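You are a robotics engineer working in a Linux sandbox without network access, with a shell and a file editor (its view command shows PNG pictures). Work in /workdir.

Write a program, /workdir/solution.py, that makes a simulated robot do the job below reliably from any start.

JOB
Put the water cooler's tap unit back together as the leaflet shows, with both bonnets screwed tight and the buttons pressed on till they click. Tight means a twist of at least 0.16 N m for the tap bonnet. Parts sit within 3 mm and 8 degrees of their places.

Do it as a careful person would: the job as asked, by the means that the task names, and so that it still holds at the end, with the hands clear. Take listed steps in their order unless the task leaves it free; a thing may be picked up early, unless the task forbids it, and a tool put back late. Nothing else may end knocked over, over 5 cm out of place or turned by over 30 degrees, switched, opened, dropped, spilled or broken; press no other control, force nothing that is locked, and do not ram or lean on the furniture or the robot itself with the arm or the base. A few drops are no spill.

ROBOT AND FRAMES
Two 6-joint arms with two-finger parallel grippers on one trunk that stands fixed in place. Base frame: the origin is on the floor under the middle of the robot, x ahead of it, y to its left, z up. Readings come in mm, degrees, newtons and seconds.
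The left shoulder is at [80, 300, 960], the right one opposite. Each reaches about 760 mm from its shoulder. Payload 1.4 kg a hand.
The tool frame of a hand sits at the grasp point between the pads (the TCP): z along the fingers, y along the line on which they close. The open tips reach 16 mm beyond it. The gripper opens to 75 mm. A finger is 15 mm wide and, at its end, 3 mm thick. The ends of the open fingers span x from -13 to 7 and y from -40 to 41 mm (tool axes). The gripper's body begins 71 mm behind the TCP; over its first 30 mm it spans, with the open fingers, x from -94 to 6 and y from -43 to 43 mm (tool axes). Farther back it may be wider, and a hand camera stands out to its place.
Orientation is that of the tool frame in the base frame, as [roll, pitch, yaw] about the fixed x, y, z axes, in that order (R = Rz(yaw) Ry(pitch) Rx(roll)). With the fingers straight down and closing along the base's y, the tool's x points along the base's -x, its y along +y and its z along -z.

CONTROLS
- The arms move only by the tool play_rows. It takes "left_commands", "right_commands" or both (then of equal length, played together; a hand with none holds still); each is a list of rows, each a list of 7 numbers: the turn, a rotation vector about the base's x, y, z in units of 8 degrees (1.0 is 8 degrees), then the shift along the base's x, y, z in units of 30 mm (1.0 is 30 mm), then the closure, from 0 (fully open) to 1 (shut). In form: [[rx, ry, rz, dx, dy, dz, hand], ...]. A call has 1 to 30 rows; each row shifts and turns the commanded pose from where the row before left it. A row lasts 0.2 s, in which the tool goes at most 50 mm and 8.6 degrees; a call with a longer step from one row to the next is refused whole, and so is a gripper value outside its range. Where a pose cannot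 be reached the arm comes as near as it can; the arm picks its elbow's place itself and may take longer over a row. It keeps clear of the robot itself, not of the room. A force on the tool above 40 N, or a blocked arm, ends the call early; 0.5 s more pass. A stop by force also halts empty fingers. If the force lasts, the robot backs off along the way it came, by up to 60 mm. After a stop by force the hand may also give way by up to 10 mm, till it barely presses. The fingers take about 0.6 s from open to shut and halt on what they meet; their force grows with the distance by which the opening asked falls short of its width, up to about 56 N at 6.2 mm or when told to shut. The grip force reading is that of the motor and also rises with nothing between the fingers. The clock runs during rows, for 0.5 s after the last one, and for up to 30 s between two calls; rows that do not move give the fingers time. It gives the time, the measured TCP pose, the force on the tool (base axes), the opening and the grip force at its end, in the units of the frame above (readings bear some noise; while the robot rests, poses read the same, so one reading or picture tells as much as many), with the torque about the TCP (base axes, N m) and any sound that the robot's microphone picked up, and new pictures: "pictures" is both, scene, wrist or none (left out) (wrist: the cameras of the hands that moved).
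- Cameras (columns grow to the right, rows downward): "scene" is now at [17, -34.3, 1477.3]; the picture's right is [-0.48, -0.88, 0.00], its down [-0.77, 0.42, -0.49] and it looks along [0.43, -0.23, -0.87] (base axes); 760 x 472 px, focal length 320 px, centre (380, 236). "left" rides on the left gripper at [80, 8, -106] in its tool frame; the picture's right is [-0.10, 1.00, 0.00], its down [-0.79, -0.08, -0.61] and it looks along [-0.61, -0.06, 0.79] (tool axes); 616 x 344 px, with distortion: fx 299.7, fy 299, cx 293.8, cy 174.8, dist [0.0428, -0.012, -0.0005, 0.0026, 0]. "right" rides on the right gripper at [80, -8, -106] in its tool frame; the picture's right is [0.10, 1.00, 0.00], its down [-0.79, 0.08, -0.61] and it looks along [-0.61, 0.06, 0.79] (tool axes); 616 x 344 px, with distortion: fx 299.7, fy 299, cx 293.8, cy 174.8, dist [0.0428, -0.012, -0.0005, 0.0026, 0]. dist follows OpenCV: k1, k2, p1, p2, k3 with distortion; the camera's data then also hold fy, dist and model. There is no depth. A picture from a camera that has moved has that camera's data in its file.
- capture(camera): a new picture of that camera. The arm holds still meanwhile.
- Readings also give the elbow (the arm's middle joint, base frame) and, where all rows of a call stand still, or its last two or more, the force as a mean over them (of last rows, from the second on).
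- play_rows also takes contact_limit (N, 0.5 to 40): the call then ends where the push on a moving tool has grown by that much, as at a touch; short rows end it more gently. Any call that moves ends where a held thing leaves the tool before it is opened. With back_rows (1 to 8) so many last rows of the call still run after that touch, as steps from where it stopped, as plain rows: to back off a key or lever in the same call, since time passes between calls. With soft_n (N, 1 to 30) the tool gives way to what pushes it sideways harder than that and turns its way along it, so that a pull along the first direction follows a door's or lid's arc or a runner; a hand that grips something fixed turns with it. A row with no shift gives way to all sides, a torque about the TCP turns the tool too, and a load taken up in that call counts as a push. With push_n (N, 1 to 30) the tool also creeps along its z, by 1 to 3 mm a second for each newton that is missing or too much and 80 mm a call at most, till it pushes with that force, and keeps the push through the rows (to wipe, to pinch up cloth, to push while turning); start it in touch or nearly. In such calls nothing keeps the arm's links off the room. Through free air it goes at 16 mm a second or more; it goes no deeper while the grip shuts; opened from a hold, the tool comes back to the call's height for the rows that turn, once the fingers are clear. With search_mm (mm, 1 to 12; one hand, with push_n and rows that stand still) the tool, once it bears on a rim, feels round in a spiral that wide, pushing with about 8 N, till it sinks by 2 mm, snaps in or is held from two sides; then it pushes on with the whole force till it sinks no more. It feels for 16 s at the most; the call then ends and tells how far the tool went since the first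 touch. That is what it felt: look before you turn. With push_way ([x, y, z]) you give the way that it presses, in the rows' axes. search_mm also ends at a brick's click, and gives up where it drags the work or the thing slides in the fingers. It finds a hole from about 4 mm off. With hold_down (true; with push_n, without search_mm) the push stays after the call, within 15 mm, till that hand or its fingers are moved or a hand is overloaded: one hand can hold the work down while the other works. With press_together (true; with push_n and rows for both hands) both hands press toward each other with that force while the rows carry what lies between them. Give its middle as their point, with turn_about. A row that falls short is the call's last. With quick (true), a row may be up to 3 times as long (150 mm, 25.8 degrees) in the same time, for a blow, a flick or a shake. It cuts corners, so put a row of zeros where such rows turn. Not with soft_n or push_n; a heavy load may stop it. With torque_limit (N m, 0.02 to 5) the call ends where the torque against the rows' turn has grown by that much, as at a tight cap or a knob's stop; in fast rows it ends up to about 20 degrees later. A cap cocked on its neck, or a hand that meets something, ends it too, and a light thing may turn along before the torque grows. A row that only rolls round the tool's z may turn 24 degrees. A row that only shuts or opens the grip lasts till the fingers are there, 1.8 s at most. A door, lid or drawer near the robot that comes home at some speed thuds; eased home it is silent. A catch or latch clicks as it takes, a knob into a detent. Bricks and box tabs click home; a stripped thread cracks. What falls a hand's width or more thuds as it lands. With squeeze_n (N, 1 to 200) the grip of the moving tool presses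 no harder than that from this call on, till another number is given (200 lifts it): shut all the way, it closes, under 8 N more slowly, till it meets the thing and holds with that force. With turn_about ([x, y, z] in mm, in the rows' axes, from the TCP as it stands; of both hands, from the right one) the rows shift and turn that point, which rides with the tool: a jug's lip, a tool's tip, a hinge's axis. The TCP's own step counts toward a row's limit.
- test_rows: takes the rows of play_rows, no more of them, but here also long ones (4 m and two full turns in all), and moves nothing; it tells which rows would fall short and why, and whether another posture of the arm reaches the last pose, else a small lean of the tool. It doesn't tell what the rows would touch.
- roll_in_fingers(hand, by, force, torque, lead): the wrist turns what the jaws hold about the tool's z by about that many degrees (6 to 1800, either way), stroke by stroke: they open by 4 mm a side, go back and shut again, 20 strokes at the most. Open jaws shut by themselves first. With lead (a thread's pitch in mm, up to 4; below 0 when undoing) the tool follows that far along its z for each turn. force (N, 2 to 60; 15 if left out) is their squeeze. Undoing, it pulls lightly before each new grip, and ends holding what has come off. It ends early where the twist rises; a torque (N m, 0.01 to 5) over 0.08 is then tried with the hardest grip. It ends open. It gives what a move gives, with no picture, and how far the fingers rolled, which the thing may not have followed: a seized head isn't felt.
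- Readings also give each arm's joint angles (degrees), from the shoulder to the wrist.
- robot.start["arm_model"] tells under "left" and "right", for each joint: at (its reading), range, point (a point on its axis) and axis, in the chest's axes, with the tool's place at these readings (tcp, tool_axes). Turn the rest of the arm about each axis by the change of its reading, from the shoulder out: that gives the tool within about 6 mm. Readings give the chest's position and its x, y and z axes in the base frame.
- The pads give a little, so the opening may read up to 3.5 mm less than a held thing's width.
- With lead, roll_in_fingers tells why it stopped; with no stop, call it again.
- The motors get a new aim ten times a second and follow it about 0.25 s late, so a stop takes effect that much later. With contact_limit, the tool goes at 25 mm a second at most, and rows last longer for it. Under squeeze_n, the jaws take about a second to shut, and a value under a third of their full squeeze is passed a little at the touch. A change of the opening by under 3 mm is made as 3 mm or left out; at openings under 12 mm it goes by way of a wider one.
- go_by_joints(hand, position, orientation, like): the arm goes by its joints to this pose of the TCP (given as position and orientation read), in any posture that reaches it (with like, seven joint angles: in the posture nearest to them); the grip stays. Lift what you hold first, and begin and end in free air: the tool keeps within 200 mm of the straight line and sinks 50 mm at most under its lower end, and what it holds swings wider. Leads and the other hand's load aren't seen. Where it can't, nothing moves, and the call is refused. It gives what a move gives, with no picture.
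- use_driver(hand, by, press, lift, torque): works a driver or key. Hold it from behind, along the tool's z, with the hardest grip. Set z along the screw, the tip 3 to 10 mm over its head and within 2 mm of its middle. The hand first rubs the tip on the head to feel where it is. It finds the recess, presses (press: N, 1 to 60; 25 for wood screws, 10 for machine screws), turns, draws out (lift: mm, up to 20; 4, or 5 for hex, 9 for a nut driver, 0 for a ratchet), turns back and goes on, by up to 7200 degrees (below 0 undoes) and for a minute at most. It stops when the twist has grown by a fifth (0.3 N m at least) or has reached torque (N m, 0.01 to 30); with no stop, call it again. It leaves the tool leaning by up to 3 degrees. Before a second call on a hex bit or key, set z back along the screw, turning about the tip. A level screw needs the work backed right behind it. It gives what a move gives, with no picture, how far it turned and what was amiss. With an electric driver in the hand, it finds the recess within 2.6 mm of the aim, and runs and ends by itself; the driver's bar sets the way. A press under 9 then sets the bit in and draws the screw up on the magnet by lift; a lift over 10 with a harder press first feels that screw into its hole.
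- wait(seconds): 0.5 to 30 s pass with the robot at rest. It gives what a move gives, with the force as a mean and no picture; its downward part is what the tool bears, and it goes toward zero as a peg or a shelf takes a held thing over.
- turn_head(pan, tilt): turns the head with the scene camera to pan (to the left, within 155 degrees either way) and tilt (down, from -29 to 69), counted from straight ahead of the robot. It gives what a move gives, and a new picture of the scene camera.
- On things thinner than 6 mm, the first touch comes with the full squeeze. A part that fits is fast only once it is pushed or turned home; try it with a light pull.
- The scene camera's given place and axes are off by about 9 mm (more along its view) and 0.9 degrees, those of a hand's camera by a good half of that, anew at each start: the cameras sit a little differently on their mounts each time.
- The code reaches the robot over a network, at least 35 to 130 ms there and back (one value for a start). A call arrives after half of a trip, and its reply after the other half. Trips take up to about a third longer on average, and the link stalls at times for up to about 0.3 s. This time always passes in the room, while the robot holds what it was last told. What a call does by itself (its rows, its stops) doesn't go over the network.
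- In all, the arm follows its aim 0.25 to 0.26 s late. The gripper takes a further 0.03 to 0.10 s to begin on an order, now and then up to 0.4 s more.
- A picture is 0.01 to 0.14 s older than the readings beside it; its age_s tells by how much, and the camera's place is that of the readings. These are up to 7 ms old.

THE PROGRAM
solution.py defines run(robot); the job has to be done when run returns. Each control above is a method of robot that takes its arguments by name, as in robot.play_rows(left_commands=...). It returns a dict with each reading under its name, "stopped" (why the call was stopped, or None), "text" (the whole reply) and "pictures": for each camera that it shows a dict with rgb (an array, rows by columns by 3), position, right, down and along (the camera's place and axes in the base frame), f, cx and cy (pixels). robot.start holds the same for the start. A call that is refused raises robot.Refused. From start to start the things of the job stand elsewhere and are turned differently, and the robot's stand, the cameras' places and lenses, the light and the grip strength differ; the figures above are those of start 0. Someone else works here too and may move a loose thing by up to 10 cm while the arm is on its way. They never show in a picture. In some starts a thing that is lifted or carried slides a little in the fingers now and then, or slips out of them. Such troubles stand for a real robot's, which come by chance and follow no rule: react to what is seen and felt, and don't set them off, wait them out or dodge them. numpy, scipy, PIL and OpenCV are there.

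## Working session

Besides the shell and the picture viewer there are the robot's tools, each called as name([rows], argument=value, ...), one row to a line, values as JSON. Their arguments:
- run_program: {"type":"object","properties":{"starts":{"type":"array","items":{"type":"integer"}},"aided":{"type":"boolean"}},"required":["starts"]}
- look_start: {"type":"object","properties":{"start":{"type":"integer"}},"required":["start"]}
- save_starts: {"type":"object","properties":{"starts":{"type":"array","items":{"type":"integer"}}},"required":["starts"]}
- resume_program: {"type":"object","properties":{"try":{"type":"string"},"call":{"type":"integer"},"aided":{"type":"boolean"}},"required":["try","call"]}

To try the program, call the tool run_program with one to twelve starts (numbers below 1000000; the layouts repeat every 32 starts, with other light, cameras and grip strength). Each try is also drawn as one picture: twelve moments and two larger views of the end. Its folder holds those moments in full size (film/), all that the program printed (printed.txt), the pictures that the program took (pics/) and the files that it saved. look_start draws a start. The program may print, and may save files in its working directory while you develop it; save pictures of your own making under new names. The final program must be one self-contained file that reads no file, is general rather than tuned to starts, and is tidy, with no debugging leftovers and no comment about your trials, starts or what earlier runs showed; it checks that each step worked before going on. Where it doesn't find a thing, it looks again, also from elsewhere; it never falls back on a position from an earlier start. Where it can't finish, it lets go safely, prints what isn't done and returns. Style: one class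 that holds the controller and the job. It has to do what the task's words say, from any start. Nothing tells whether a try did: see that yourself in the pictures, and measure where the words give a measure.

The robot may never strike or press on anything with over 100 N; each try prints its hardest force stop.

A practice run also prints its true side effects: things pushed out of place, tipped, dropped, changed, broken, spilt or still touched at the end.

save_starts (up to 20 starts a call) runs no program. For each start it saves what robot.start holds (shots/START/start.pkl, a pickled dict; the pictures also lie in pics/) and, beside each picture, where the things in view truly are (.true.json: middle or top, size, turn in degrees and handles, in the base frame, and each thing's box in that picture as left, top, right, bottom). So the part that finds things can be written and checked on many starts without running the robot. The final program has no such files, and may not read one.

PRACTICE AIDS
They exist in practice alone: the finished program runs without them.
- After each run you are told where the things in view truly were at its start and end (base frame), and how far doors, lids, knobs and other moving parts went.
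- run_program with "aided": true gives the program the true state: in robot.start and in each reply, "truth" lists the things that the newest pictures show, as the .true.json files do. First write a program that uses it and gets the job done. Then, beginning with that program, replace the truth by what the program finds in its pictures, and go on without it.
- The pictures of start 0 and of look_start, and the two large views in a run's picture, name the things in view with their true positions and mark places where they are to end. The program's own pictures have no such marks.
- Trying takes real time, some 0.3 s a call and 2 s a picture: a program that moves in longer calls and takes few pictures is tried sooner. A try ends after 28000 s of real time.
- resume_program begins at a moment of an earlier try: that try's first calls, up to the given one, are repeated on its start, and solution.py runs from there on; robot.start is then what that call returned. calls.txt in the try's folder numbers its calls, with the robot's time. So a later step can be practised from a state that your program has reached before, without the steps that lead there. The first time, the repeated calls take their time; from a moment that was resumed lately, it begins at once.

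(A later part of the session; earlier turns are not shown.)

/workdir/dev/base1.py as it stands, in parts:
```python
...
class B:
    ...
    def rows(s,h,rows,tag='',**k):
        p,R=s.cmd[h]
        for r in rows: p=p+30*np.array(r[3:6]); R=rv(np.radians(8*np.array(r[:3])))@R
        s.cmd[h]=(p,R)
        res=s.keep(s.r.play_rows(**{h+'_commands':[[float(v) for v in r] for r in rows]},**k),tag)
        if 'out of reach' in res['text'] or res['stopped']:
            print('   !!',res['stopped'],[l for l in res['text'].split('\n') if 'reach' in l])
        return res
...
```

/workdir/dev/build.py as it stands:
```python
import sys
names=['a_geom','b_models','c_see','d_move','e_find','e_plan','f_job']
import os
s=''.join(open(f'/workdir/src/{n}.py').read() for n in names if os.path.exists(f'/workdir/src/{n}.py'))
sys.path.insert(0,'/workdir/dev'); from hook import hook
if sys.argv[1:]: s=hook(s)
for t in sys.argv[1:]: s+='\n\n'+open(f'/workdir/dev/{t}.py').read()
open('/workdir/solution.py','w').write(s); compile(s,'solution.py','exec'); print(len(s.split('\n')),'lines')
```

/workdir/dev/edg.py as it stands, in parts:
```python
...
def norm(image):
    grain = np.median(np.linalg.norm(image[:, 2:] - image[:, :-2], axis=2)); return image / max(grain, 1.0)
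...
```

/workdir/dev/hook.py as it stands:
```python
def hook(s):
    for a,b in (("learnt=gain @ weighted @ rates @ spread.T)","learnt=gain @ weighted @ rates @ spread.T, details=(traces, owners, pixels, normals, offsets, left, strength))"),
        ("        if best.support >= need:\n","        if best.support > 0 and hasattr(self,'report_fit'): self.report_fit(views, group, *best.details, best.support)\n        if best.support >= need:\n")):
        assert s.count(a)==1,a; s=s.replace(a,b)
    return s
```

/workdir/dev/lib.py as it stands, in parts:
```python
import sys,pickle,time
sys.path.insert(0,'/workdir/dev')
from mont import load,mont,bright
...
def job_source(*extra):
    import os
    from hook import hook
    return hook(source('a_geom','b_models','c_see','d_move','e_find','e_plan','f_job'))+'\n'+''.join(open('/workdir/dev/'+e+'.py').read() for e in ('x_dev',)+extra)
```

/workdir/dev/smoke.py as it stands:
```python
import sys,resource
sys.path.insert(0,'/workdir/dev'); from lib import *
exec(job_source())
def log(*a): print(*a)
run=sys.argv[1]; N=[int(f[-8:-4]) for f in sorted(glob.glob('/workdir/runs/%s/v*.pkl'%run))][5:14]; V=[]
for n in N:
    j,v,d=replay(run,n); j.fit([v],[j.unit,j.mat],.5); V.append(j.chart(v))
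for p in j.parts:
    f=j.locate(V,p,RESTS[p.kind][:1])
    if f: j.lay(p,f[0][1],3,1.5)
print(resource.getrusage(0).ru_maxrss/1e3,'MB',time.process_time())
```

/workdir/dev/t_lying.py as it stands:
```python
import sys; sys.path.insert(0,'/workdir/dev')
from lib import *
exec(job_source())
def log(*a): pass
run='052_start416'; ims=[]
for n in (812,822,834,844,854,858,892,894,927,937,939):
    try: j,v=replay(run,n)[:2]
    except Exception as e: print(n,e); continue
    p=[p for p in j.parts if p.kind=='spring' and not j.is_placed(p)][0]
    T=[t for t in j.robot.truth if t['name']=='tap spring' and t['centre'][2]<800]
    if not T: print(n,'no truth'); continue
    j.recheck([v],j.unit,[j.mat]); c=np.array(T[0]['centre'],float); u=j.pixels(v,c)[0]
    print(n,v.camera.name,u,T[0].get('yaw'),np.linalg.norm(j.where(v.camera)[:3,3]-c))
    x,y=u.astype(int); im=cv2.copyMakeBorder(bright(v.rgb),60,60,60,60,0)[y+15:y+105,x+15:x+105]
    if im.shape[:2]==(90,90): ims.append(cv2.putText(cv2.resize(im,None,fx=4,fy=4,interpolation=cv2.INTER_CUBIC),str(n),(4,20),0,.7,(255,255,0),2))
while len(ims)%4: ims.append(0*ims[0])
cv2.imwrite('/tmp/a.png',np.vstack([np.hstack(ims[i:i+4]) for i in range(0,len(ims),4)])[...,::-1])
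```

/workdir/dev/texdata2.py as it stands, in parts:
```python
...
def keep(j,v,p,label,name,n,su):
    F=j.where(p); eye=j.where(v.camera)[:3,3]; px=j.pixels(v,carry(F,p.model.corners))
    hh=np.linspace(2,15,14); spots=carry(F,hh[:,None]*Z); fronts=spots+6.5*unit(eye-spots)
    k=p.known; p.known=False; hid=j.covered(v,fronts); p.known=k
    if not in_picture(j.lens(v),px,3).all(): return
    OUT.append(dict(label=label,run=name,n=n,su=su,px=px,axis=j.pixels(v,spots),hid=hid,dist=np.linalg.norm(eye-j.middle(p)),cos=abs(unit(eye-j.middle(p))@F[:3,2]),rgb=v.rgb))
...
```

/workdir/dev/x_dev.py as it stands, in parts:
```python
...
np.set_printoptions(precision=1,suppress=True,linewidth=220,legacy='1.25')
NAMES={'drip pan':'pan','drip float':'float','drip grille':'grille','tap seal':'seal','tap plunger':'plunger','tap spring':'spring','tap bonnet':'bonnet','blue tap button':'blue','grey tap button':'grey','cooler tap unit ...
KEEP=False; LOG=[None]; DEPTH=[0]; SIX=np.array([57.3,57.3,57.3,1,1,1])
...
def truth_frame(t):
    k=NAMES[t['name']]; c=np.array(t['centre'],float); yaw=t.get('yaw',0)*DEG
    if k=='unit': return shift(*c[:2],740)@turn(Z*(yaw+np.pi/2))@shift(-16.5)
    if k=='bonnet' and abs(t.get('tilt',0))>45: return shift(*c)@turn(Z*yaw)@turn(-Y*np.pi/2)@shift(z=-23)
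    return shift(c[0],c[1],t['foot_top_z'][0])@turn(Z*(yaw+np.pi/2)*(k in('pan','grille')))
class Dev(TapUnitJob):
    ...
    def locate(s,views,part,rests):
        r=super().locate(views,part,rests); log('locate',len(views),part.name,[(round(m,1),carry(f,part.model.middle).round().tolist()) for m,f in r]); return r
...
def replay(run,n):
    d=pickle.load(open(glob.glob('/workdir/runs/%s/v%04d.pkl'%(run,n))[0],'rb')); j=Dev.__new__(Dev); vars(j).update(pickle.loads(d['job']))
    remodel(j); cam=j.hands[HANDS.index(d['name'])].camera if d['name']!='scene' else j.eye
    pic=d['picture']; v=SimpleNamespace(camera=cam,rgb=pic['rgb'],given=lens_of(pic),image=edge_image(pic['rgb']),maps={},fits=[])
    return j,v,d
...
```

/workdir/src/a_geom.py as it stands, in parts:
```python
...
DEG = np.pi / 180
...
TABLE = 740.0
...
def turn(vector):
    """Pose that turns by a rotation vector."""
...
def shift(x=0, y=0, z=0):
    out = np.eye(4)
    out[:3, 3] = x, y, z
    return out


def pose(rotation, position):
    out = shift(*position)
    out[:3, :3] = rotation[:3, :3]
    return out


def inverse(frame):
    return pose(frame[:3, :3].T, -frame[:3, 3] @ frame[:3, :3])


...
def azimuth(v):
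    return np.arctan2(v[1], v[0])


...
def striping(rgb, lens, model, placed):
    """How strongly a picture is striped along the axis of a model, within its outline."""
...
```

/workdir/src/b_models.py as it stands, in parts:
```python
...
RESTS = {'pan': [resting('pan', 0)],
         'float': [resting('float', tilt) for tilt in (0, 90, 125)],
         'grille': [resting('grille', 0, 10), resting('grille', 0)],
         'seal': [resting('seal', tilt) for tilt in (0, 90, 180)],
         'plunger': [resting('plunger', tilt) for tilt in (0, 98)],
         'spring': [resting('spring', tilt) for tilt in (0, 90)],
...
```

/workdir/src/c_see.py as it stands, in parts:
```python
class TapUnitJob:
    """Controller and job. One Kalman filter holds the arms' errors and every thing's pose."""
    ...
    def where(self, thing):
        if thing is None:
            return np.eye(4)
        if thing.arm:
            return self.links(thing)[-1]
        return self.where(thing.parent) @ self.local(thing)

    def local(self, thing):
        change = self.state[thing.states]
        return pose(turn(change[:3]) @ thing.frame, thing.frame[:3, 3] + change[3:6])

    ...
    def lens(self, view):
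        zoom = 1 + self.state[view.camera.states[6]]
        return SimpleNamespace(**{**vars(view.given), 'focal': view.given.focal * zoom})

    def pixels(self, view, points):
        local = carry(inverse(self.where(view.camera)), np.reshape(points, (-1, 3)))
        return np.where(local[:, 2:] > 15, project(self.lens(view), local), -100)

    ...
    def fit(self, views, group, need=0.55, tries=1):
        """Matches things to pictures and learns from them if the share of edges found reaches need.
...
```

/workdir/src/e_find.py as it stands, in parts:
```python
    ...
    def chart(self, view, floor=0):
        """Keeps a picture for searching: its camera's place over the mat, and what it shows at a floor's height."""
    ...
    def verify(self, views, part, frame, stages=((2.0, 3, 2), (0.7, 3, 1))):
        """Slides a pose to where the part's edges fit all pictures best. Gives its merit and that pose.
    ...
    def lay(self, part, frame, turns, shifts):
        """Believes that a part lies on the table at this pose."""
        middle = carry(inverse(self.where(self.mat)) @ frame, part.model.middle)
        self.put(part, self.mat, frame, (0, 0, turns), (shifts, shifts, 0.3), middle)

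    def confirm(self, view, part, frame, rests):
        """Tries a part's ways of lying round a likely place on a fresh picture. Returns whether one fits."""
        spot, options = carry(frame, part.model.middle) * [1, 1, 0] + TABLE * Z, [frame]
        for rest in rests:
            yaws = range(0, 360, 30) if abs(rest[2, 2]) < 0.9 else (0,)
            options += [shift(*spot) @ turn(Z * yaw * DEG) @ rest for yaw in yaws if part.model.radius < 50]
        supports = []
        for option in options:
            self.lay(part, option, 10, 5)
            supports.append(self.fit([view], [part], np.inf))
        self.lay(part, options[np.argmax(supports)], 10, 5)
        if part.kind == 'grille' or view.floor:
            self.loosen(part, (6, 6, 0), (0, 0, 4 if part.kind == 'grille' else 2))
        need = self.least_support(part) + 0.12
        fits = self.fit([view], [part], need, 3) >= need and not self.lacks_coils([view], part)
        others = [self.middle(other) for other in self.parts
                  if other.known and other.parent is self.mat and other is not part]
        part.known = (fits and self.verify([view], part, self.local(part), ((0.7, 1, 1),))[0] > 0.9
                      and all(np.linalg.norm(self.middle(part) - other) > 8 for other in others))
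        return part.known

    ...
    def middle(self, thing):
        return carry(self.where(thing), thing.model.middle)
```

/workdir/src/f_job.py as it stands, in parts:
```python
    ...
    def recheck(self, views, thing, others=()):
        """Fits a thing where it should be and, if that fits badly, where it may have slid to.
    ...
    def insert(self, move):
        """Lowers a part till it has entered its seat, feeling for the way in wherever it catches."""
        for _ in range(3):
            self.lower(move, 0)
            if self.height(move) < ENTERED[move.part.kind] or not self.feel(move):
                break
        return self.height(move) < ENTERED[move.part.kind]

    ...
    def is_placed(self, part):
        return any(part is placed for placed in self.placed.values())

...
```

```bash
cd /workdir && sed -i 's/try: j,v=replay(run,n)\[:2\]/try: j,v,d=replay(run,n)/; s/j.robot.truth/d["truth"]/' dev/t_lying.py && export OMP_NUM_THREADS=1 OPENBLAS_NUM_THREADS=1; rm -f /tmp/a.png; python3 dev/t_lying.py
```

```text
812 right [464.2  34. ] -100.0 296.39772410546453
822 right [520.3  85.1] -100.0 352.4318673749584
834 left [ 69.3 118.4] -100.0 367.95283328652056
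844 right [301. 221.] -100.0 369.37691930693626
854 right [537.1  19.4] -100.0 374.7640771943196
858 right [296.3 120.1] -100.0 258.06882624565003
892 right [-21.8  20.7] -147.0 238.67719441425734
894 right [298.1 116.9] -147.0 262.8733382646379
927 right [460.   43.8] -147.0 301.9366892362567
937 right [338.5 186.1] -147.0 371.17797180232225
939 right [295.5 127.5] -147.0 261.23316053155685
```

View /tmp/a.png

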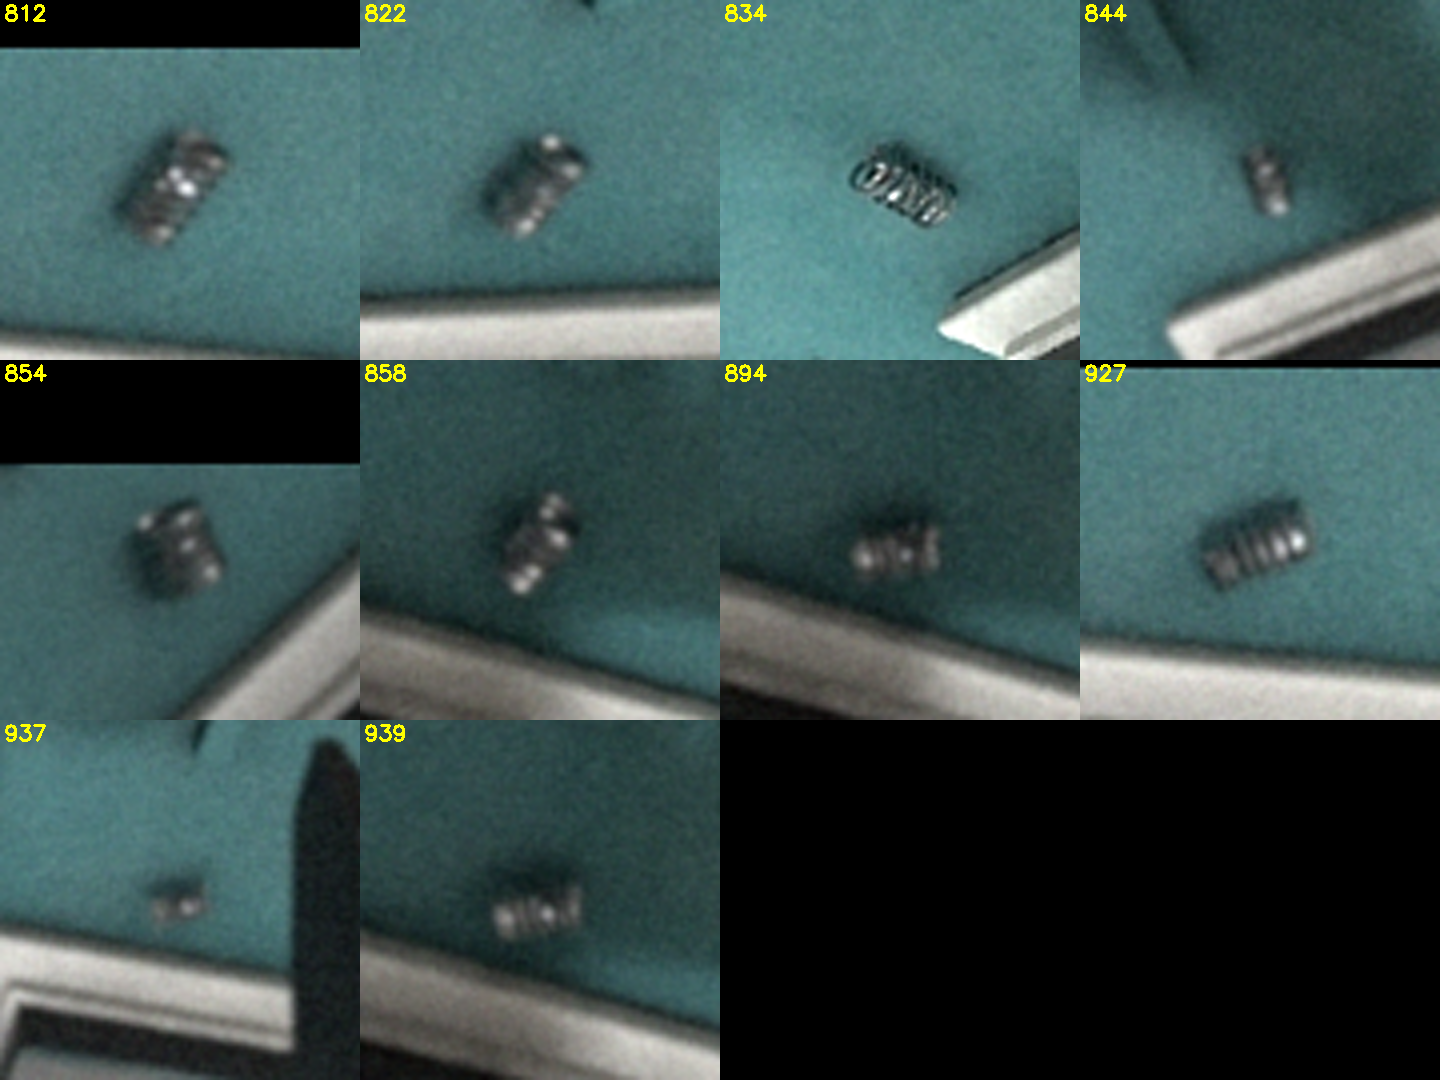

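```bash
cd /workdir && cat > dev/t_lying.py <<'E'
import sys; sys.path.insert(0,'/workdir/dev')
from lib import *
exec(job_source())
def log(*a): pass
run='052_start416'
for n in map(int,sys.argv[1:]):
    j,v,d=replay(run,n)
    p=[p for p in j.parts if p.kind=='spring' and not j.is_placed(p)][0]
    T=[t for t in d['truth'] if t['name']=='tap spring' and t['centre'][2]<800]
    if not T: print(n,'no truth'); continue
    j.recheck([v],j.unit,[j.mat]); p.known=False; j.chart(v); c=np.array(T[0]['centre'],float)
    U=[t for t in d['truth'] if t['name']=='cooler tap unit']
    if U: c=c+(j.where(j.unit)-truth_frame(U[0]))[:3,3]
    if np.linalg.norm(j.where(v.camera)[:3,3]-c)>290: continue
    axis=(T[0]['yaw']+90)%180; print('==',n,v.camera.name,j.pixels(v,c)[0],axis)
    spot=c*[1,1,0]+[2,-2,TABLE]; rows=[]; keep=j.state.copy(),j.doubt.copy()
    for rest in RESTS['spring']:
        for yaw in range(0,360,30) if abs(rest[2,2])<.9 else (0,):
            j.state,j.doubt=keep[0].copy(),keep[1].copy()
            j.lay(p,shift(*spot)@turn(Z*yaw*DEG)@rest,10,5); s=j.fit([v],[p],0)
            F=j.where(p); err=((azimuth(F[:3,2])/DEG-axis+90)%180-90) if abs(rest[2,2])<.9 else 999
            m=j.verify([v],p,j.local(p),((0.7,1,1),))[0]; st=striping(v.rgb,j.lens(v),p.model,inverse(j.where(v.camera))@F)
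            rows.append((s,m,st,err,np.linalg.norm((j.middle(p)-c)[:2])))
    for r in sorted(rows,key=lambda r:-r[0])[:9]: print('  sup %.2f merit %.2f stripes %.3f err %4.0f off %.1f'%r)
E
export OMP_NUM_THREADS=1 OPENBLAS_NUM_THREADS=1; python3 dev/t_lying.py 814 824 826 837 846 856 858 894 929 939 2>&1 | cut -c1-120
```

```text
== 814 right [299.1 125.4] 170.0
  sup 0.59 merit 0.50 stripes 0.105 err  -65 off 12.4
  sup 0.59 merit 0.91 stripes 0.117 err  -21 off 9.3
  sup 0.54 merit 0.73 stripes 0.117 err  -23 off 8.6
  sup 0.50 merit 0.52 stripes 0.118 err  -45 off 8.7
  sup 0.49 merit 0.52 stripes 0.135 err    0 off 3.3
  sup 0.47 merit 0.55 stripes 0.063 err   66 off 10.6
  sup 0.44 merit 0.37 stripes 0.052 err   36 off 13.9
  sup 0.41 merit 0.78 stripes 0.126 err  -36 off 9.4
  sup 0.40 merit 0.54 stripes 0.122 err   -7 off 6.4
== 824 right [300.  121.9] 170.0
  sup 0.59 merit 0.43 stripes 0.096 err   62 off 4.1
  sup 0.59 merit 0.72 stripes 0.084 err  -20 off 10.3
  sup 0.56 merit 0.80 stripes 0.127 err   -1 off 7.6
  sup 0.50 merit 0.85 stripes 0.127 err   -3 off 7.8
  sup 0.49 merit 0.66 stripes 0.078 err   39 off 9.2
  sup 0.47 merit 0.36 stripes 0.047 err   36 off 13.7
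  sup 0.41 merit 0.93 stripes 0.096 err  -28 off 11.8
  sup 0.38 merit 0.53 stripes 0.083 err  -52 off 1.8
  sup 0.36 merit 0.38 stripes 0.063 err   73 off 7.9
826 no truth
== 837 right [295.8 132. ] 170.0
  sup 0.63 merit 0.84 stripes 0.083 err  -24 off 10.2
  sup 0.59 merit 0.90 stripes 0.093 err  999 off 7.6
  sup 0.53 merit 0.76 stripes 0.082 err  -23 off 9.3
  sup 0.50 merit 0.54 stripes 0.071 err   77 off 6.6
  sup 0.50 merit 0.44 stripes 0.063 err   74 off 10.7
  sup 0.46 merit 0.47 stripes 0.097 err   -4 off 6.4
  sup 0.38 merit 0.41 stripes 0.076 err  -54 off 1.5
  sup 0.36 merit 0.50 stripes 0.063 err  -83 off 10.0
  sup 0.35 merit 0.35 stripes 0.082 err   10 off 3.5
== 858 right [298.1 125.6] 170.0
  sup 0.63 merit 1.05 stripes 0.106 err   58 off 7.1
  sup 0.57 merit 0.79 stripes 0.118 err  999 off 7.7
  sup 0.56 merit 0.88 stripes 0.099 err  -19 off 10.2
  sup 0.51 merit 0.74 stripes 0.148 err    4 off 5.9
  sup 0.51 merit 0.71 stripes 0.102 err   16 off 4.2
  sup 0.45 merit 0.65 stripes 0.082 err  -49 off 1.8
  sup 0.44 merit 0.68 stripes 0.062 err   31 off 13.6
  sup 0.44 merit 0.73 stripes 0.097 err   83 off 8.8
  sup 0.44 merit 1.15 stripes 0.116 err  -30 off 10.2
== 894 right [291.5 120.1] 123.0
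  sup 0.78 merit 0.96 stripes 0.125 err  -10 off 7.7
  sup 0.69 merit 0.90 stripes 0.125 err  -14 off 7.6
  sup 0.66 merit 0.84 stripes 0.131 err  -18 off 7.1
  sup 0.57 merit 0.61 stripes 0.087 err  999 off 9.4
  sup 0.55 merit 0.67 stripes 0.066 err  -73 off 8.1
  sup 0.47 merit 0.58 stripes 0.112 err   59 off 5.6
  sup 0.47 merit 0.50 stripes 0.073 err   80 off 7.3
  sup 0.42 merit 0.71 stripes 0.129 err   26 off 5.4
  sup 0.41 merit 0.58 stripes 0.095 err   25 off 4.7
== 929 right [298.9 130.6] 123.0
  sup 0.67 merit 1.14 stripes 0.146 err   -9 off 9.3
  sup 0.60 merit 0.51 stripes 0.100 err   57 off 10.0
  sup 0.59 merit 1.17 stripes 0.163 err   -9 off 9.0
  sup 0.58 merit 0.47 stripes 0.081 err  -76 off 4.6
  sup 0.53 merit 0.41 stripes 0.062 err  -35 off 8.2
  sup 0.53 merit 0.39 stripes 0.062 err  -32 off 8.2
  sup 0.50 merit 0.88 stripes 0.105 err   59 off 9.3
  sup 0.47 merit 0.52 stripes 0.090 err   77 off 4.8
  sup 0.45 merit 0.59 stripes 0.077 err  -67 off 3.6
== 939 right [293.1 131.9] 123.0
  sup 0.74 merit 0.43 stripes 0.064 err  -68 off 6.1
  sup 0.66 merit 0.60 stripes 0.077 err  -11 off 7.8
  sup 0.66 merit 0.91 stripes 0.070 err   -7 off 2.4
  sup 0.66 merit 0.99 stripes 0.107 err    4 off 6.0
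  sup 0.62 merit 0.50 stripes 0.078 err   81 off 7.4
  sup 0.62 merit 0.68 stripes 0.084 err   72 off 8.8
  sup 0.61 merit 1.05 stripes 0.109 err   18 off 6.5
  sup 0.57 merit 0.68 stripes 0.094 err  999 off 10.4
  sup 0.52 merit 0.70 stripes 0.074 err  -61 off 3.7
```

```bash
cd /workdir && cp -r src /tmp/src_pre53 && python3 - <<'E'
import sys; sys.path.insert(0,'dev'); from ed import *
sub('e_find','''        supports = []
        for option in options:
            self.lay(part, option, 10, 5)
            supports.append(self.fit([view], [part], np.inf))
        self.lay(part, options[np.argmax(supports)], 10, 5)
''','''        self.lay(part, max(options, key=partial(self.rate_rest, view, part)), 10, 5)
''')
sub('e_find','''    def confirm(self, view, part, frame, rests):
''','''    def rate_rest(self, view, part, frame):
        """How well a picture bears out a pose. A spring's coils give stray edges, so its whole look counts too."""
        kept = self.state.copy(), self.doubt.copy()
        self.lay(part, frame, 10, 5)
        rating = self.fit([view], [part], 0)
        if part.kind == 'spring':
            rating += self.verify([view], part, self.local(part), ((0.7, 1, 1),))[0] / 2
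        self.state, self.doubt = kept
        return rating

    def confirm(self, view, part, frame, rests):
''')
E
grep -n "confirm" -B1 -A6 dev/x_dev.py | cut -c1-220 | head -30; grep -n "confirm\|supports" dev/hook.py
cat > dev/t_lying2.py <<'E'
import sys; sys.path.insert(0,'/workdir/dev')
from lib import *
exec(job_source())
def log(*a): pass
run='052_start416'
for n in map(int,sys.argv[1:]):
    j,v,d=replay(run,n)
    p=[p for p in j.parts if p.kind=='spring' and not j.is_placed(p)][0]
    T=[t for t in d['truth'] if t['name']=='tap spring' and t['centre'][2]<800]
    j.recheck([v],j.unit,[j.mat]); p.known=False; j.chart(v)
    F=j.locate([v],p,RESTS['spring'])
    for m,f in F[:1]:
        ok=TapUnitJob.confirm(j,v,p,f,RESTS['spring']); W=j.where(p)
        print(n,'%.2f'%m,ok,j.middle(p),'axis',W[:3,2],'err %.0f'%((azimuth(W[:3,2])/DEG-T[0]['yaw'])%180-90) if T else 'no truth',T[0]['centre'] if T else '')
E
export OMP_NUM_THREADS=1 OPENBLAS_NUM_THREADS=1; nproc; for n in 814 816 824 826 837 839 848 858 894 929 931 939; do python3 dev/t_lying2.py $n 2>&1 | cut -c1-160 & done; wait
```

```text
121-Dev.is_home=_home
122:def _confirm(s,view,part,frame,rests):
123:    r=TapUnitJob.confirm(s,view,part,frame,rests); log('confirm',r,sorted([f[-1][-4:] for f in view.fits if f[-1][:4]==part.name[:4]])[::-1][:6],s.state_of(part)); return r
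124:Dev.confirm=_confirm
125-for _n in ('drag','slot_in','feel','tuck','take','mate','lay_down','leave_seated','start_thread','screw','hunt','calibrate','search_seat','search_shelf','check_below'): traced(_n)
126-def remodel(j):
127-    for t in j.things:
128-        if t.name=='body': t.model=STALK if t.model.corners[:,0].max()>50 else PALM
129-        elif t.name=='plate': t.model=MOUNT_PLATE
130-        elif t.name=='unit': t.model=UNIT
1
816 0.49 False [668.2  -2.1 746.4] axis [-0.  1.  0.] no truth 
939 1.17 True [ 521.5 -166.5  746.4] axis [-0.6  0.8  0. ] err 6 [522.0, -165.0, 746.0]
858 0.90 True [ 514.5 -170.2  746.4] axis [-0.7 -0.7  0. ] err 57 [512.0, -167.0, 746.0]
894 1.07 True [ 519.8 -167.1  746.4] axis [-0.4  0.9  0. ] err -11 [522.0, -165.0, 746.0]
848 1.23 True [ 509.4 -170.4  746.4] axis [ 0.6 -0.8  0. ] err -41 [512.0, -167.0, 746.0]
837 1.12 True [ 510.3 -170.7  746.4] axis [ 0.8 -0.5  0. ] err -22 [512.0, -167.0, 746.0]
931 0.56 False [551.2 -28.2 746.4] axis [0.9 0.5 0. ] no truth 
814 0.94 False [ 507.2 -175.   746.4] axis [ 0.9 -0.5  0. ] err -20 [512.0, -167.0, 746.0]
929 1.13 True [ 520.  -167.3  746.4] axis [-0.4  0.9  0. ] err -9 [522.0, -165.0, 746.0]
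839 1.07 True [ 511.9 -168.4  746.4] axis [ 0.9 -0.4  0. ] err -11 [512.0, -167.0, 746.0]
824 0.86 False [ 511.4 -169.3  746.4] axis [-0.9  0.4  0. ] err -12 [512.0, -167.0, 746.0]
```

```bash
cd /workdir && export OMP_NUM_THREADS=1 OPENBLAS_NUM_THREADS=1; python3 dev/build.py && awk 'length>120' solution.py | wc -l && python3 -m pyflakes solution.py 2>&1 | head; timeout 400 python3 dev/smoke.py 031_start71 2>&1 | tail -5; cp solution.py /tmp/solution_053.py; rm -rf /tmp/src_053; cp -r src /tmp/src_053
```

```text
2392 lines
0
python3.13: No module named pyflakes
locate 9 plunger [(2.6, [472.0, -153.0, 766.0]), (1.6, [421.0, -279.0, 766.0])]
locate 9 grey button [(2.5, [424.0, -279.0, 748.0]), (0.8, [449.0, 371.0, 748.0])]
locate 9 spring [(2.8, [381.0, -350.0, 749.0]), (2.0, [308.0, 2.0, 749.0])]
locate 9 spring [(2.0, [308.0, 2.0, 749.0]), (0.5, [171.0, 150.0, 749.0])]
352.62 MB 9.440954008
```

run_program(starts=[517,518,519,520,521,522,523,546])

```text
start 517: the program ran to its end; ended at 1930 s after 1187 calls; force stops 0; side effects: none; picture: runs/053_start517/film.png
truly, at the start (base frame, mm): tap seal middle [589.0, 265.0, 751.0], turned 25.0 degrees; tap plunger middle [367.0, 177.0, 766.0], turned -30.0 degrees; tap spring middle [371.0, 278.0, 748.0], turned 115.0 degrees; tap seal middle [418.0, -218.0, 751.0], turned 115.0 degrees; tap plunger middle [463.0, -163.0, 766.0], turned 124.0 degrees; tap spring middle [575.0, -334.0, 748.0], turned -3.0 degrees; drip pan middle [238.0, 104.0, 752.0], turned 105.0 degrees; drip float middle [414.0, -174.0, 752.0], turned -179.0 degrees; drip grille middle [235.0, -125.0, 755.0], turned -90.0 degrees; tap bonnet middle [455.0, 235.0, 757.0], turned 86.0 degrees; blue tap button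 middle [415.0, 326.0, 748.0], turned -79.0 degrees; tap bonnet middle [517.0, -286.0, 757.0], turned 70.0 degrees; grey tap button middle [404.0, -411.0, 748.0], turned 37.0 degrees; cooler tap unit middle [410.0, -20.0, 829.0], turned -90.0 degrees; tap unit leaflet middle [592.0, -17.0, 973.0], turned -91.0 degrees; cup tube middle [258.0, -515.0, 805.0], turned -90.0 degrees
truly, at the end (base frame, mm): tap plunger middle [389.0, 35.0, 943.0], turned -43.0 degrees; tap plunger middle [387.0, -70.0, 943.0], turned 124.0 degrees; drip pan middle [388.0, -19.0, 764.0], turned 89.0 degrees; drip grille middle [387.0, -19.0, 775.0], turned -91.0 degrees; tap bonnet middle [387.0, -70.0, 932.0], turned 144.0 degrees; blue tap button middle [389.0, 35.0, 970.0], turned -103.0 degrees; tap bonnet middle [389.0, 34.0, 932.0], turned -134.0 degrees; grey tap button middle [387.0, -70.0, 970.0], turned 137.0 degrees; cup tube middle [258.0, -515.0, 805.0], turned -90.0 degrees; cup tube middle [402.0, -515.0, 805.0], turned -90.0 degrees; yellow plug middle [239.0, 477.0, 745.0], turned -90.0 degrees; yellow plug middle [239.0, 573.0, 745.0], turned -90.0 degrees; green plug middle [236.0, 637.0, 745.0], turned -90.0 degrees; yellow lead middle [118.0, 525.0, 743.0]; top plate middle [245.0, -800.0, 761.0], turned -90.0 degrees; cup collector base middle [410.0, -800.0, 824.0], turned -90.0 degrees
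Trouble: the left hand did not get out of the way
The tap unit is assembled.

start 518: the program ran to its end; ended at 1849 s after 1076 calls; force stops 0; side effects: none; picture: runs/053_start518/film.png
truly, at the start (base frame, mm): tap seal middle [419.0, 449.0, 751.0], turned 126.0 degrees; tap plunger middle [396.0, -31.0, 766.0], turned 8.0 degrees; tap spring middle [508.0, 282.0, 748.0], turned 95.0 degrees; tap seal middle [433.0, -202.0, 751.0], turned 85.0 degrees; tap plunger middle [346.0, 97.0, 766.0], turned -3.0 degrees; tap spring middle [394.0, 126.0, 748.0], turned 162.0 degrees; drip pan middle [326.0, 262.0, 752.0], turned -84.0 degrees; drip float middle [487.0, -82.0, 752.0], turned -180.0 degrees; drip grille middle [335.0, -25.0, 755.0], turned -90.0 degrees; tap bonnet middle [552.0, 392.0, 757.0], turned 17.0 degrees; blue tap button middle [464.0, 369.0, 748.0], turned -101.0 degrees; tap bonnet middle [567.0, -251.0, 757.0], turned -171.0 degrees; grey tap button middle [439.0, -143.0, 748.0], turned 79.0 degrees; cup tube middle [358.0, -415.0, 805.0], turned -90.0 degrees; cup tube middle [502.0, -415.0, 805.0], turned -90.0 degrees; cooler tap unit middle [510.0, 80.0, 829.0], turned -90.0 degrees
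truly, at the end (base frame, mm): tap plunger middle [492.0, 27.0, 943.0], turned -6.0 degrees; drip pan middle [490.0, 80.0, 764.0], turned -89.0 degrees; drip grille middle [489.0, 80.0, 775.0], turned -89.0 degrees; tap bonnet middle [492.0, 27.0, 932.0], turned 137.0 degrees; blue tap button middle [489.0, 131.0, 970.0], turned -129.0 degrees; tap bonnet middle [490.0, 131.0, 932.0], turned -128.0 degrees; grey tap button middle [492.0, 27.0, 970.0], turned 102.0 degrees; cup tube middle [358.0, -415.0, 805.0], turned -90.0 degrees; yellow plug middle [339.0, 577.0, 745.0], turned -90.0 degrees; cup tube middle [502.0, -415.0, 805.0], turned -90.0 degrees; yellow lead middle [218.0, 625.0, 743.0]; yellow plug middle [339.0, 673.0, 745.0], turned -90.0 degrees; top plate middle [345.0, -700.0, 761.0], turned -90.0 degrees; green plug middle [337.0, 737.0, 745.0], turned -90.0 degrees; cup collector base middle [510.0, -700.0, 824.0], turned -90.0 degrees
Trouble: the hand did not reach the bonnet
The tap unit is assembled.

start 519: the program ran to its end; ended at 2041 s after 1229 calls; force stops 0; side effects: none; picture: runs/053_start519/film.png
truly, at the start (base frame, mm): tap seal middle [282.0, 137.0, 751.0], turned -93.0 degrees; tap plunger middle [284.0, 66.0, 766.0], turned -11.0 degrees; tap spring middle [308.0, 2.0, 748.0], turned 158.0 degrees; tap seal middle [258.0, -328.0, 751.0], turned 96.0 degrees; tap plunger middle [472.0, -152.0, 766.0], turned 60.0 degrees; tap spring middle [380.0, -349.0, 748.0], turned 129.0 degrees; drip pan middle [208.0, 64.0, 752.0], turned -85.0 degrees; drip float middle [306.0, -385.0, 752.0], turned 165.0 degrees; drip grille middle [236.0, -125.0, 755.0], turned -87.0 degrees; tap bonnet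 middle [390.0, 302.0, 757.0], turned -164.0 degrees; blue tap button middle [314.0, 239.0, 748.0], turned -27.0 degrees; tap bonnet middle [526.0, -268.0, 757.0], turned -66.0 degrees; grey tap button middle [424.0, -277.0, 748.0], turned 78.0 degrees; cooler tap unit middle [410.0, -20.0, 829.0], turned -90.0 degrees; tap unit leaflet middle [594.0, -20.0, 973.0], turned -90.0 degrees
truly, at the end (base frame, mm): tap plunger middle [389.0, 29.0, 943.0], turned -24.0 degrees; tap plunger middle [391.0, -73.0, 943.0], turned 52.0 degrees; drip pan middle [389.0, -23.0, 764.0], turned -88.0 degrees; drip grille middle [389.0, -23.0, 775.0], turned -88.0 degrees; tap bonnet middle [389.0, 30.0, 932.0], turned 135.0 degrees; blue tap button middle [389.0, 29.0, 970.0], turned -57.0 degrees; tap bonnet middle [392.0, -74.0, 932.0], turned -180.0 degrees; grey tap button middle [391.0, -73.0, 970.0], turned 48.0 degrees; cup tube middle [258.0, -515.0, 805.0], turned -90.0 degrees; cup tube middle [402.0, -515.0, 805.0], turned -90.0 degrees; yellow plug middle [239.0, 477.0, 745.0], turned -90.0 degrees; yellow plug middle [239.0, 573.0, 745.0], turned -90.0 degrees; green plug middle [236.0, 637.0, 745.0], turned -90.0 degrees; yellow lead middle [118.0, 525.0, 743.0]; top plate middle [245.0, -800.0, 761.0], turned -90.0 degrees; cup collector base middle [410.0, -800.0, 824.0], turned -90.0 degrees
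Trouble: the bonnet lies the other way round
The tap unit is assembled.

start 520: the program ran to its end; ended at 1941 s after 1344 calls; force stops 0; side effects: none; picture: runs/053_start520/film.png
truly, at the start (base frame, mm): tap seal middle [574.0, 257.0, 751.0], turned -32.0 degrees; tap plunger middle [389.0, 208.0, 766.0], turned -66.0 degrees; tap spring middle [399.0, 27.0, 748.0], turned 65.0 degrees; tap seal middle [337.0, -266.0, 751.0], turned -172.0 degrees; tap plunger middle [397.0, -194.0, 766.0], turned -122.0 degrees; tap spring middle [435.0, 110.0, 748.0], turned 180.0 degrees; drip pan middle [301.0, 89.0, 752.0], turned -91.0 degrees; drip float middle [402.0, -333.0, 752.0], turned 91.0 degrees; drip grille middle [335.0, -125.0, 755.0], turned -90.0 degrees; tap bonnet middle [348.0, 306.0, 757.0], turned -101.0 degrees; blue tap button middle [501.0, 251.0, 748.0], turned 72.0 degrees; tap bonnet middle [480.0, -240.0, 757.0], turned -137.0 degrees; grey tap button middle [408.0, -121.0, 748.0], turned 159.0 degrees; cooler tap unit middle [510.0, -20.0, 829.0], turned -90.0 degrees; yellow plug middle [339.0, 477.0, 745.0], turned -90.0 degrees; tap unit leaflet middle [690.0, -16.0, 973.0], turned -90.0 degrees
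truly, at the end (base frame, mm): drip pan middle [490.0, -22.0, 764.0], turned -88.0 degrees; drip grille middle [489.0, -23.0, 775.0], turned -88.0 degrees; tap bonnet middle [492.0, -74.0, 932.0], turned 170.0 degrees; blue tap button middle [489.0, 30.0, 970.0], turned 52.0 degrees; tap bonnet middle [489.0, 30.0, 932.0], turned -118.0 degrees; grey tap button middle [492.0, -73.0, 970.0], turned 171.0 degrees; cup tube middle [358.0, -515.0, 805.0], turned -90.0 degrees; yellow plug middle [339.0, 477.0, 745.0], turned -90.0 degrees; yellow plug middle [339.0, 573.0, 745.0], turned -90.0 degrees; cup tube middle [502.0, -515.0, 805.0], turned -90.0 degrees; yellow lead middle [218.0, 525.0, 743.0]; green plug middle [336.0, 637.0, 745.0], turned -90.0 degrees; top plate middle [345.0, -800.0, 761.0], turned -90.0 degrees
The tap unit is assembled.

start 521: the program ran to its end; ended at 1892 s after 1094 calls; force stops 0; side effects: none; picture: runs/053_start521/film.png
truly, at the start (base frame, mm): tap seal middle [392.0, -22.0, 751.0], turned 1.0 degrees; tap plunger middle [420.0, 182.0, 766.0], turned 74.0 degrees; tap spring middle [402.0, -132.0, 748.0], turned -6.0 degrees; tap seal middle [550.0, -277.0, 751.0], turned 92.0 degrees; tap plunger middle [489.0, -212.0, 766.0], turned 90.0 degrees; tap spring middle [438.0, -210.0, 748.0], turned 172.0 degrees; drip pan middle [324.0, 103.0, 752.0], turned -89.0 degrees; drip float middle [293.0, -325.0, 752.0], turned 18.0 degrees; drip grille middle [335.0, -174.0, 755.0], turned -90.0 degrees; tap bonnet middle [544.0, 89.0, 757.0], turned -120.0 degrees; blue tap button middle [413.0, 126.0, 748.0], turned 166.0 degrees; tap bonnet middle [523.0, -463.0, 757.0], turned -101.0 degrees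; grey tap button middle [402.0, -282.0, 748.0], turned -82.0 degrees; cooler tap unit middle [510.0, -70.0, 829.0], turned -90.0 degrees; tap unit leaflet middle [694.0, -70.0, 973.0], turned -90.0 degrees; yellow plug middle [339.0, 427.0, 745.0], turned -90.0 degrees
truly, at the end (base frame, mm): tap plunger middle [492.0, -123.0, 943.0], turned 41.0 degrees; tap plunger middle [490.0, -19.0, 943.0], turned 107.0 degrees; drip pan middle [490.0, -71.0, 764.0], turned -89.0 degrees; drip grille middle [490.0, -72.0, 775.0], turned 91.0 degrees; tap bonnet middle [492.0, -123.0, 932.0], turned -158.0 degrees; blue tap button middle [490.0, -19.0, 970.0], turned 150.0 degrees; tap bonnet middle [490.0, -19.0, 932.0], turned 179.0 degrees; grey tap button middle [492.0, -123.0, 970.0], turned -70.0 degrees; cup tube middle [358.0, -565.0, 805.0], turned -90.0 degrees; yellow plug middle [339.0, 523.0, 745.0], turned -90.0 degrees; yellow plug middle [339.0, 427.0, 745.0], turned -90.0 degrees; yellow lead middle [218.0, 475.0, 743.0]; green plug middle [336.0, 587.0, 745.0], turned -90.0 degrees; cup tube middle [502.0, -565.0, 805.0], turned -90.0 degrees
Trouble: the bonnet has moved
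Trouble: the hand did not reach the bonnet
The tap unit is assembled.

start 522: the program ran to its end; ended at 4014 s after 2459 calls; force stops 0; side effects: none; picture: runs/053_start522/film.png
truly, at the start (base frame, mm): tap seal middle [310.0, 221.0, 751.0], turned 165.0 degrees; tap plunger middle [504.0, 214.0, 766.0], turned 139.0 degrees; tap spring middle [366.0, -206.0, 748.0], turned 85.0 degrees; tap seal middle [341.0, -369.0, 751.0], turned -155.0 degrees; tap plunger middle [402.0, -209.0, 766.0], turned -92.0 degrees; tap spring middle [468.0, -263.0, 748.0], turned 135.0 degrees; drip pan middle [247.0, 64.0, 752.0], turned 88.0 degrees; drip float middle [368.0, -164.0, 752.0], turned 80.0 degrees; drip grille middle [229.0, -125.0, 755.0], turned -90.0 degrees; tap bonnet middle [236.0, 237.0, 757.0], turned -80.0 degrees; blue tap button middle [397.0, 232.0, 748.0], turned 26.0 degrees; tap bonnet middle [211.0, -354.0, 757.0], turned 16.0 degrees; cup tube middle [402.0, -515.0, 805.0], turned -90.0 degrees; cup tube middle [258.0, -515.0, 805.0], turned -90.0 degrees; cooler tap unit middle [410.0, -20.0, 829.0], turned -90.0 degrees; tap unit leaflet middle [594.0, -20.0, 973.0], turned -90.0 degrees
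truly, at the end (base frame, mm): tap plunger middle [392.0, -74.0, 943.0], turned -167.0 degrees; tap plunger middle [389.0, 31.0, 943.0], turned -73.0 degrees; drip pan middle [390.0, -21.0, 764.0], turned 91.0 degrees; drip grille middle [390.0, -22.0, 775.0], turned 91.0 degrees; tap bonnet middle [390.0, 31.0, 932.0], turned 56.0 degrees; blue tap button middle [389.0, 31.0, 970.0], turned 38.0 degrees; tap bonnet middle [392.0, -73.0, 932.0], turned 179.0 degrees; grey tap button middle [392.0, -74.0, 970.0], turned -18.0 degrees; cup tube middle [258.0, -515.0, 805.0], turned -90.0 degrees; cup tube middle [402.0, -515.0, 805.0], turned -90.0 degrees; yellow plug middle [239.0, 477.0, 745.0], turned -90.0 degrees; yellow plug middle [239.0, 573.0, 745.0], turned -90.0 degrees; green plug middle [237.0, 637.0, 745.0], turned -90.0 degrees; yellow lead middle [118.0, 525.0, 743.0]; top plate middle [245.0, -800.0, 761.0], turned -90.0 degrees; cup collector base middle [410.0, -800.0, 824.0], turned -90.0 degrees
Trouble: the pan did not go home
Trouble: the hand with the pan pushes the unit
Trouble: the pan slipped out
Trouble: the pan has moved
Trouble: the pan has moved
Trouble: the pan has moved
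Trouble: the pan has moved
Trouble: the spring slipped out
Trouble: the plunger no longer sits
Trouble: the grey button did not go home
The tap unit is assembled.

start 523: the program ran to its end; ended at 2142 s after 1309 calls; force stops 0; side effects: none; picture: runs/053_start523/film.png
truly, at the start (base frame, mm): tap seal middle [333.0, -30.0, 751.0], turned -85.0 degrees; tap plunger middle [396.0, -69.0, 766.0], turned -107.0 degrees; tap spring middle [434.0, 83.0, 748.0], turned -152.0 degrees; tap seal middle [567.0, -298.0, 751.0], turned -34.0 degrees; tap plunger middle [296.0, -312.0, 766.0], turned 157.0 degrees; tap spring middle [612.0, -354.0, 748.0], turned 30.0 degrees; drip pan middle [316.0, 193.0, 752.0], turned -83.0 degrees; drip float middle [519.0, -267.0, 752.0], turned 174.0 degrees; drip grille middle [335.0, -175.0, 755.0], turned -90.0 degrees; tap bonnet middle [452.0, 166.0, 757.0], turned 13.0 degrees; blue tap button middle [582.0, 283.0, 748.0], turned -12.0 degrees; tap bonnet middle [412.0, -230.0, 757.0], turned 0.0 degrees; grey tap button middle [399.0, -302.0, 748.0], turned -131.0 degrees; yellow plug middle [339.0, 427.0, 745.0], turned -90.0 degrees; cooler tap unit middle [510.0, -70.0, 829.0], turned -90.0 degrees; yellow lead middle [218.0, 475.0, 743.0]
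truly, at the end (base frame, mm): tap plunger middle [484.0, -22.0, 943.0], turned -92.0 degrees; tap plunger middle [491.0, -126.0, 943.0], turned -172.0 degrees; drip pan middle [487.0, -75.0, 764.0], turned -87.0 degrees; drip grille middle [487.0, -76.0, 775.0], turned 93.0 degrees; tap bonnet middle [491.0, -126.0, 932.0], turned 145.0 degrees; blue tap button middle [484.0, -22.0, 970.0], turned -49.0 degrees; tap bonnet middle [485.0, -22.0, 932.0], turned 164.0 degrees; grey tap button middle [491.0, -126.0, 970.0], turned -102.0 degrees; cup tube middle [358.0, -565.0, 805.0], turned -90.0 degrees; yellow plug middle [339.0, 523.0, 745.0], turned -90.0 degrees; yellow plug middle [339.0, 427.0, 745.0], turned -90.0 degrees; yellow lead middle [218.0, 475.0, 743.0]; green plug middle [337.0, 587.0, 745.0], turned -90.0 degrees; cup tube middle [502.0, -565.0, 805.0], turned -90.0 degrees
The tap unit is assembled.

start 546: the program ran to its end; ended at 2378 s after 1368 calls; force stops 0; side effects: none; picture: runs/053_start546/film.png
truly, at the start (base frame, mm): tap seal middle [563.0, 224.0, 751.0], turned -115.0 degrees; tap plunger middle [455.0, 213.0, 766.0], turned 39.0 degrees; tap seal middle [528.0, -299.0, 751.0], turned -132.0 degrees; tap plunger middle [611.0, -180.0, 766.0], turned 13.0 degrees; tap spring middle [671.0, -195.0, 748.0], turned -25.0 degrees; drip pan middle [467.0, 82.0, 752.0], turned -92.0 degrees; drip float middle [555.0, -214.0, 752.0], turned -118.0 degrees; drip grille middle [434.0, -126.0, 755.0], turned -86.0 degrees; tap bonnet middle [667.0, 124.0, 757.0], turned 71.0 degrees; blue tap button middle [630.0, 303.0, 748.0], turned -158.0 degrees; tap bonnet middle [607.0, -286.0, 757.0], turned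 -44.0 degrees; grey tap button middle [472.0, -294.0, 748.0], turned 118.0 degrees; yellow lead middle [318.0, 525.0, 743.0]; cup tube middle [458.0, -515.0, 805.0], turned -90.0 degrees; yellow plug middle [439.0, 477.0, 745.0], turned -90.0 degrees; yellow plug middle [439.0, 573.0, 745.0], turned -90.0 degrees
truly, at the end (base frame, mm): tap plunger middle [591.0, 32.0, 943.0], turned 29.0 degrees; tap plunger middle [592.0, -73.0, 943.0], turned 23.0 degrees; drip pan middle [590.0, -20.0, 764.0], turned -90.0 degrees; drip grille middle [590.0, -19.0, 775.0], turned -90.0 degrees; tap bonnet middle [591.0, -72.0, 932.0], turned -81.0 degrees; blue tap button middle [591.0, 32.0, 970.0], turned 174.0 degrees; tap bonnet middle [591.0, 32.0, 932.0], turned -138.0 degrees; grey tap button middle [592.0, -73.0, 970.0], turned -142.0 degrees; cup tube middle [458.0, -515.0, 805.0], turned -90.0 degrees; yellow lead middle [318.0, 525.0, 743.0]; yellow plug middle [439.0, 477.0, 745.0], turned -90.0 degrees; yellow plug middle [439.0, 573.0, 745.0], turned -90.0 degrees; green plug middle [437.0, 637.0, 745.0], turned -90.0 degrees; cup tube middle [602.0, -515.0, 805.0], turned -90.0 degrees; top plate middle [445.0, -800.0, 761.0], turned -90.0 degrees
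Trouble: found no way to the bonnet
Trouble: the bonnet has moved
Trouble: the bonnet has moved
Trouble: the bonnet has moved
Trouble: the bonnet lies the other way round
Trouble: the grey button slipped out
The tap unit is assembled.
```

View /workdir/runs/053_start522/film.png

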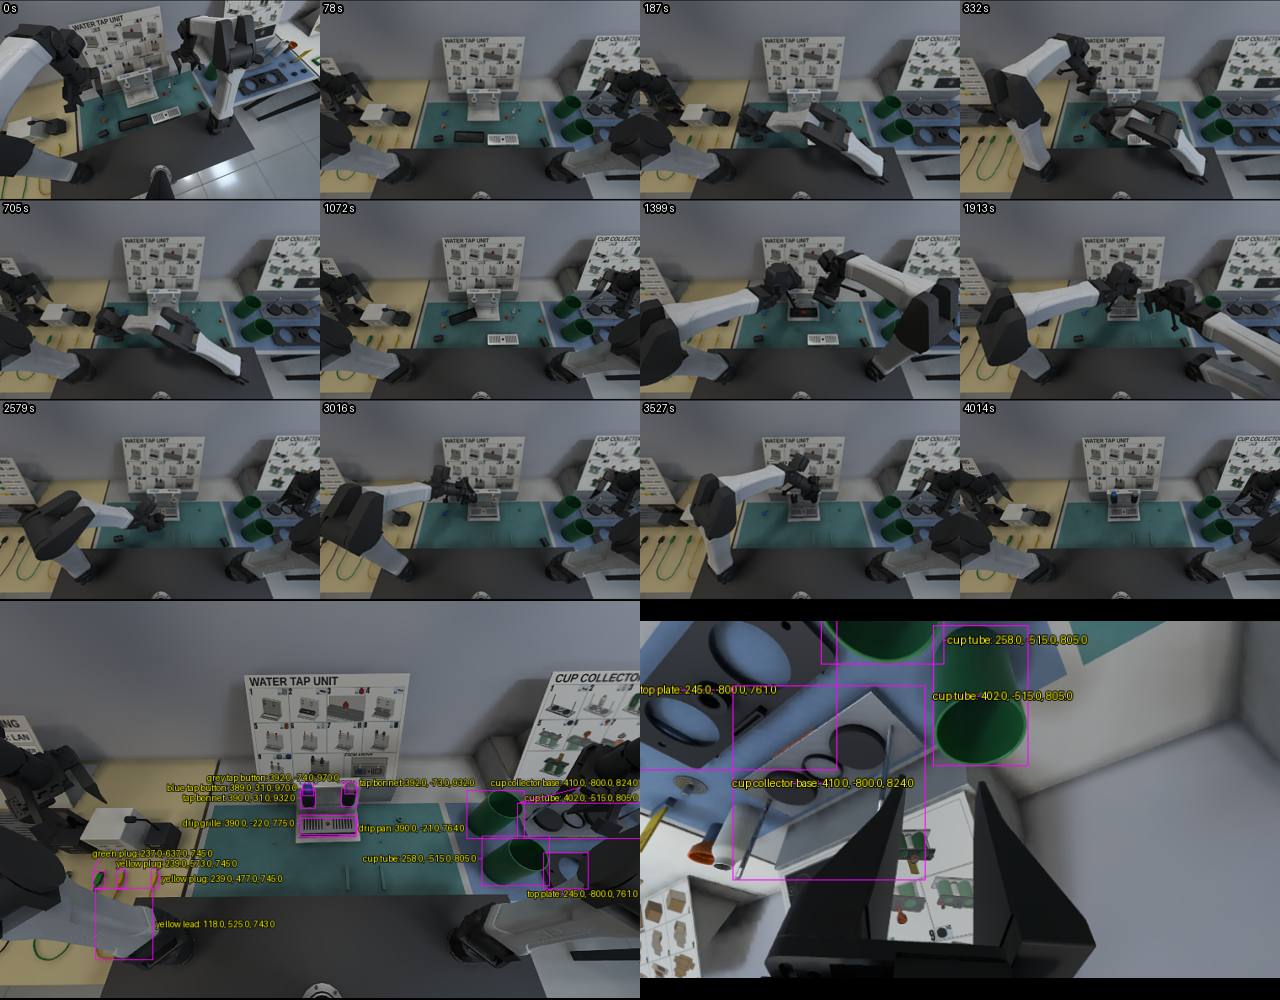

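```bash
cd /workdir && cmp solution.py /tmp/solution_053.py && echo same; ls runs/053_start522 runs/053_start522/film; cat runs/053_start522/printed.txt | head -30; head -5 runs/053_start522/calls.txt | cut -c1-200; grep -n -i "click\|snap\|thud\|crack" runs/053_start522/calls.txt | cut -c1-200 | head -20
```

```text
same
runs/053_start522:
calls.txt
film
film.png
pics
printed.txt
solution.py

runs/053_start522/film:
00_0s.png
01_78s.png
02_187s.png
03_332s.png
04_705s.png
05_1072s.png
06_1399s.png
07_1913s.png
08_2579s.png
09_3016s.png
10_3527s.png
11_4014s.png
Trouble: the pan did not go home
Trouble: the hand with the pan pushes the unit
Trouble: the pan slipped out
Trouble: the pan has moved
Trouble: the pan has moved
Trouble: the pan has moved
Trouble: the pan has moved
Trouble: the spring slipped out
Trouble: the plunger no longer sits
Trouble: the grey button did not go home
The tap unit is assembled.
1 4.6 s play_rows
2 8.2 s play_rows
3 9.4 s turn_head
4 15.8 s play_rows
5 15.8 s capture
```

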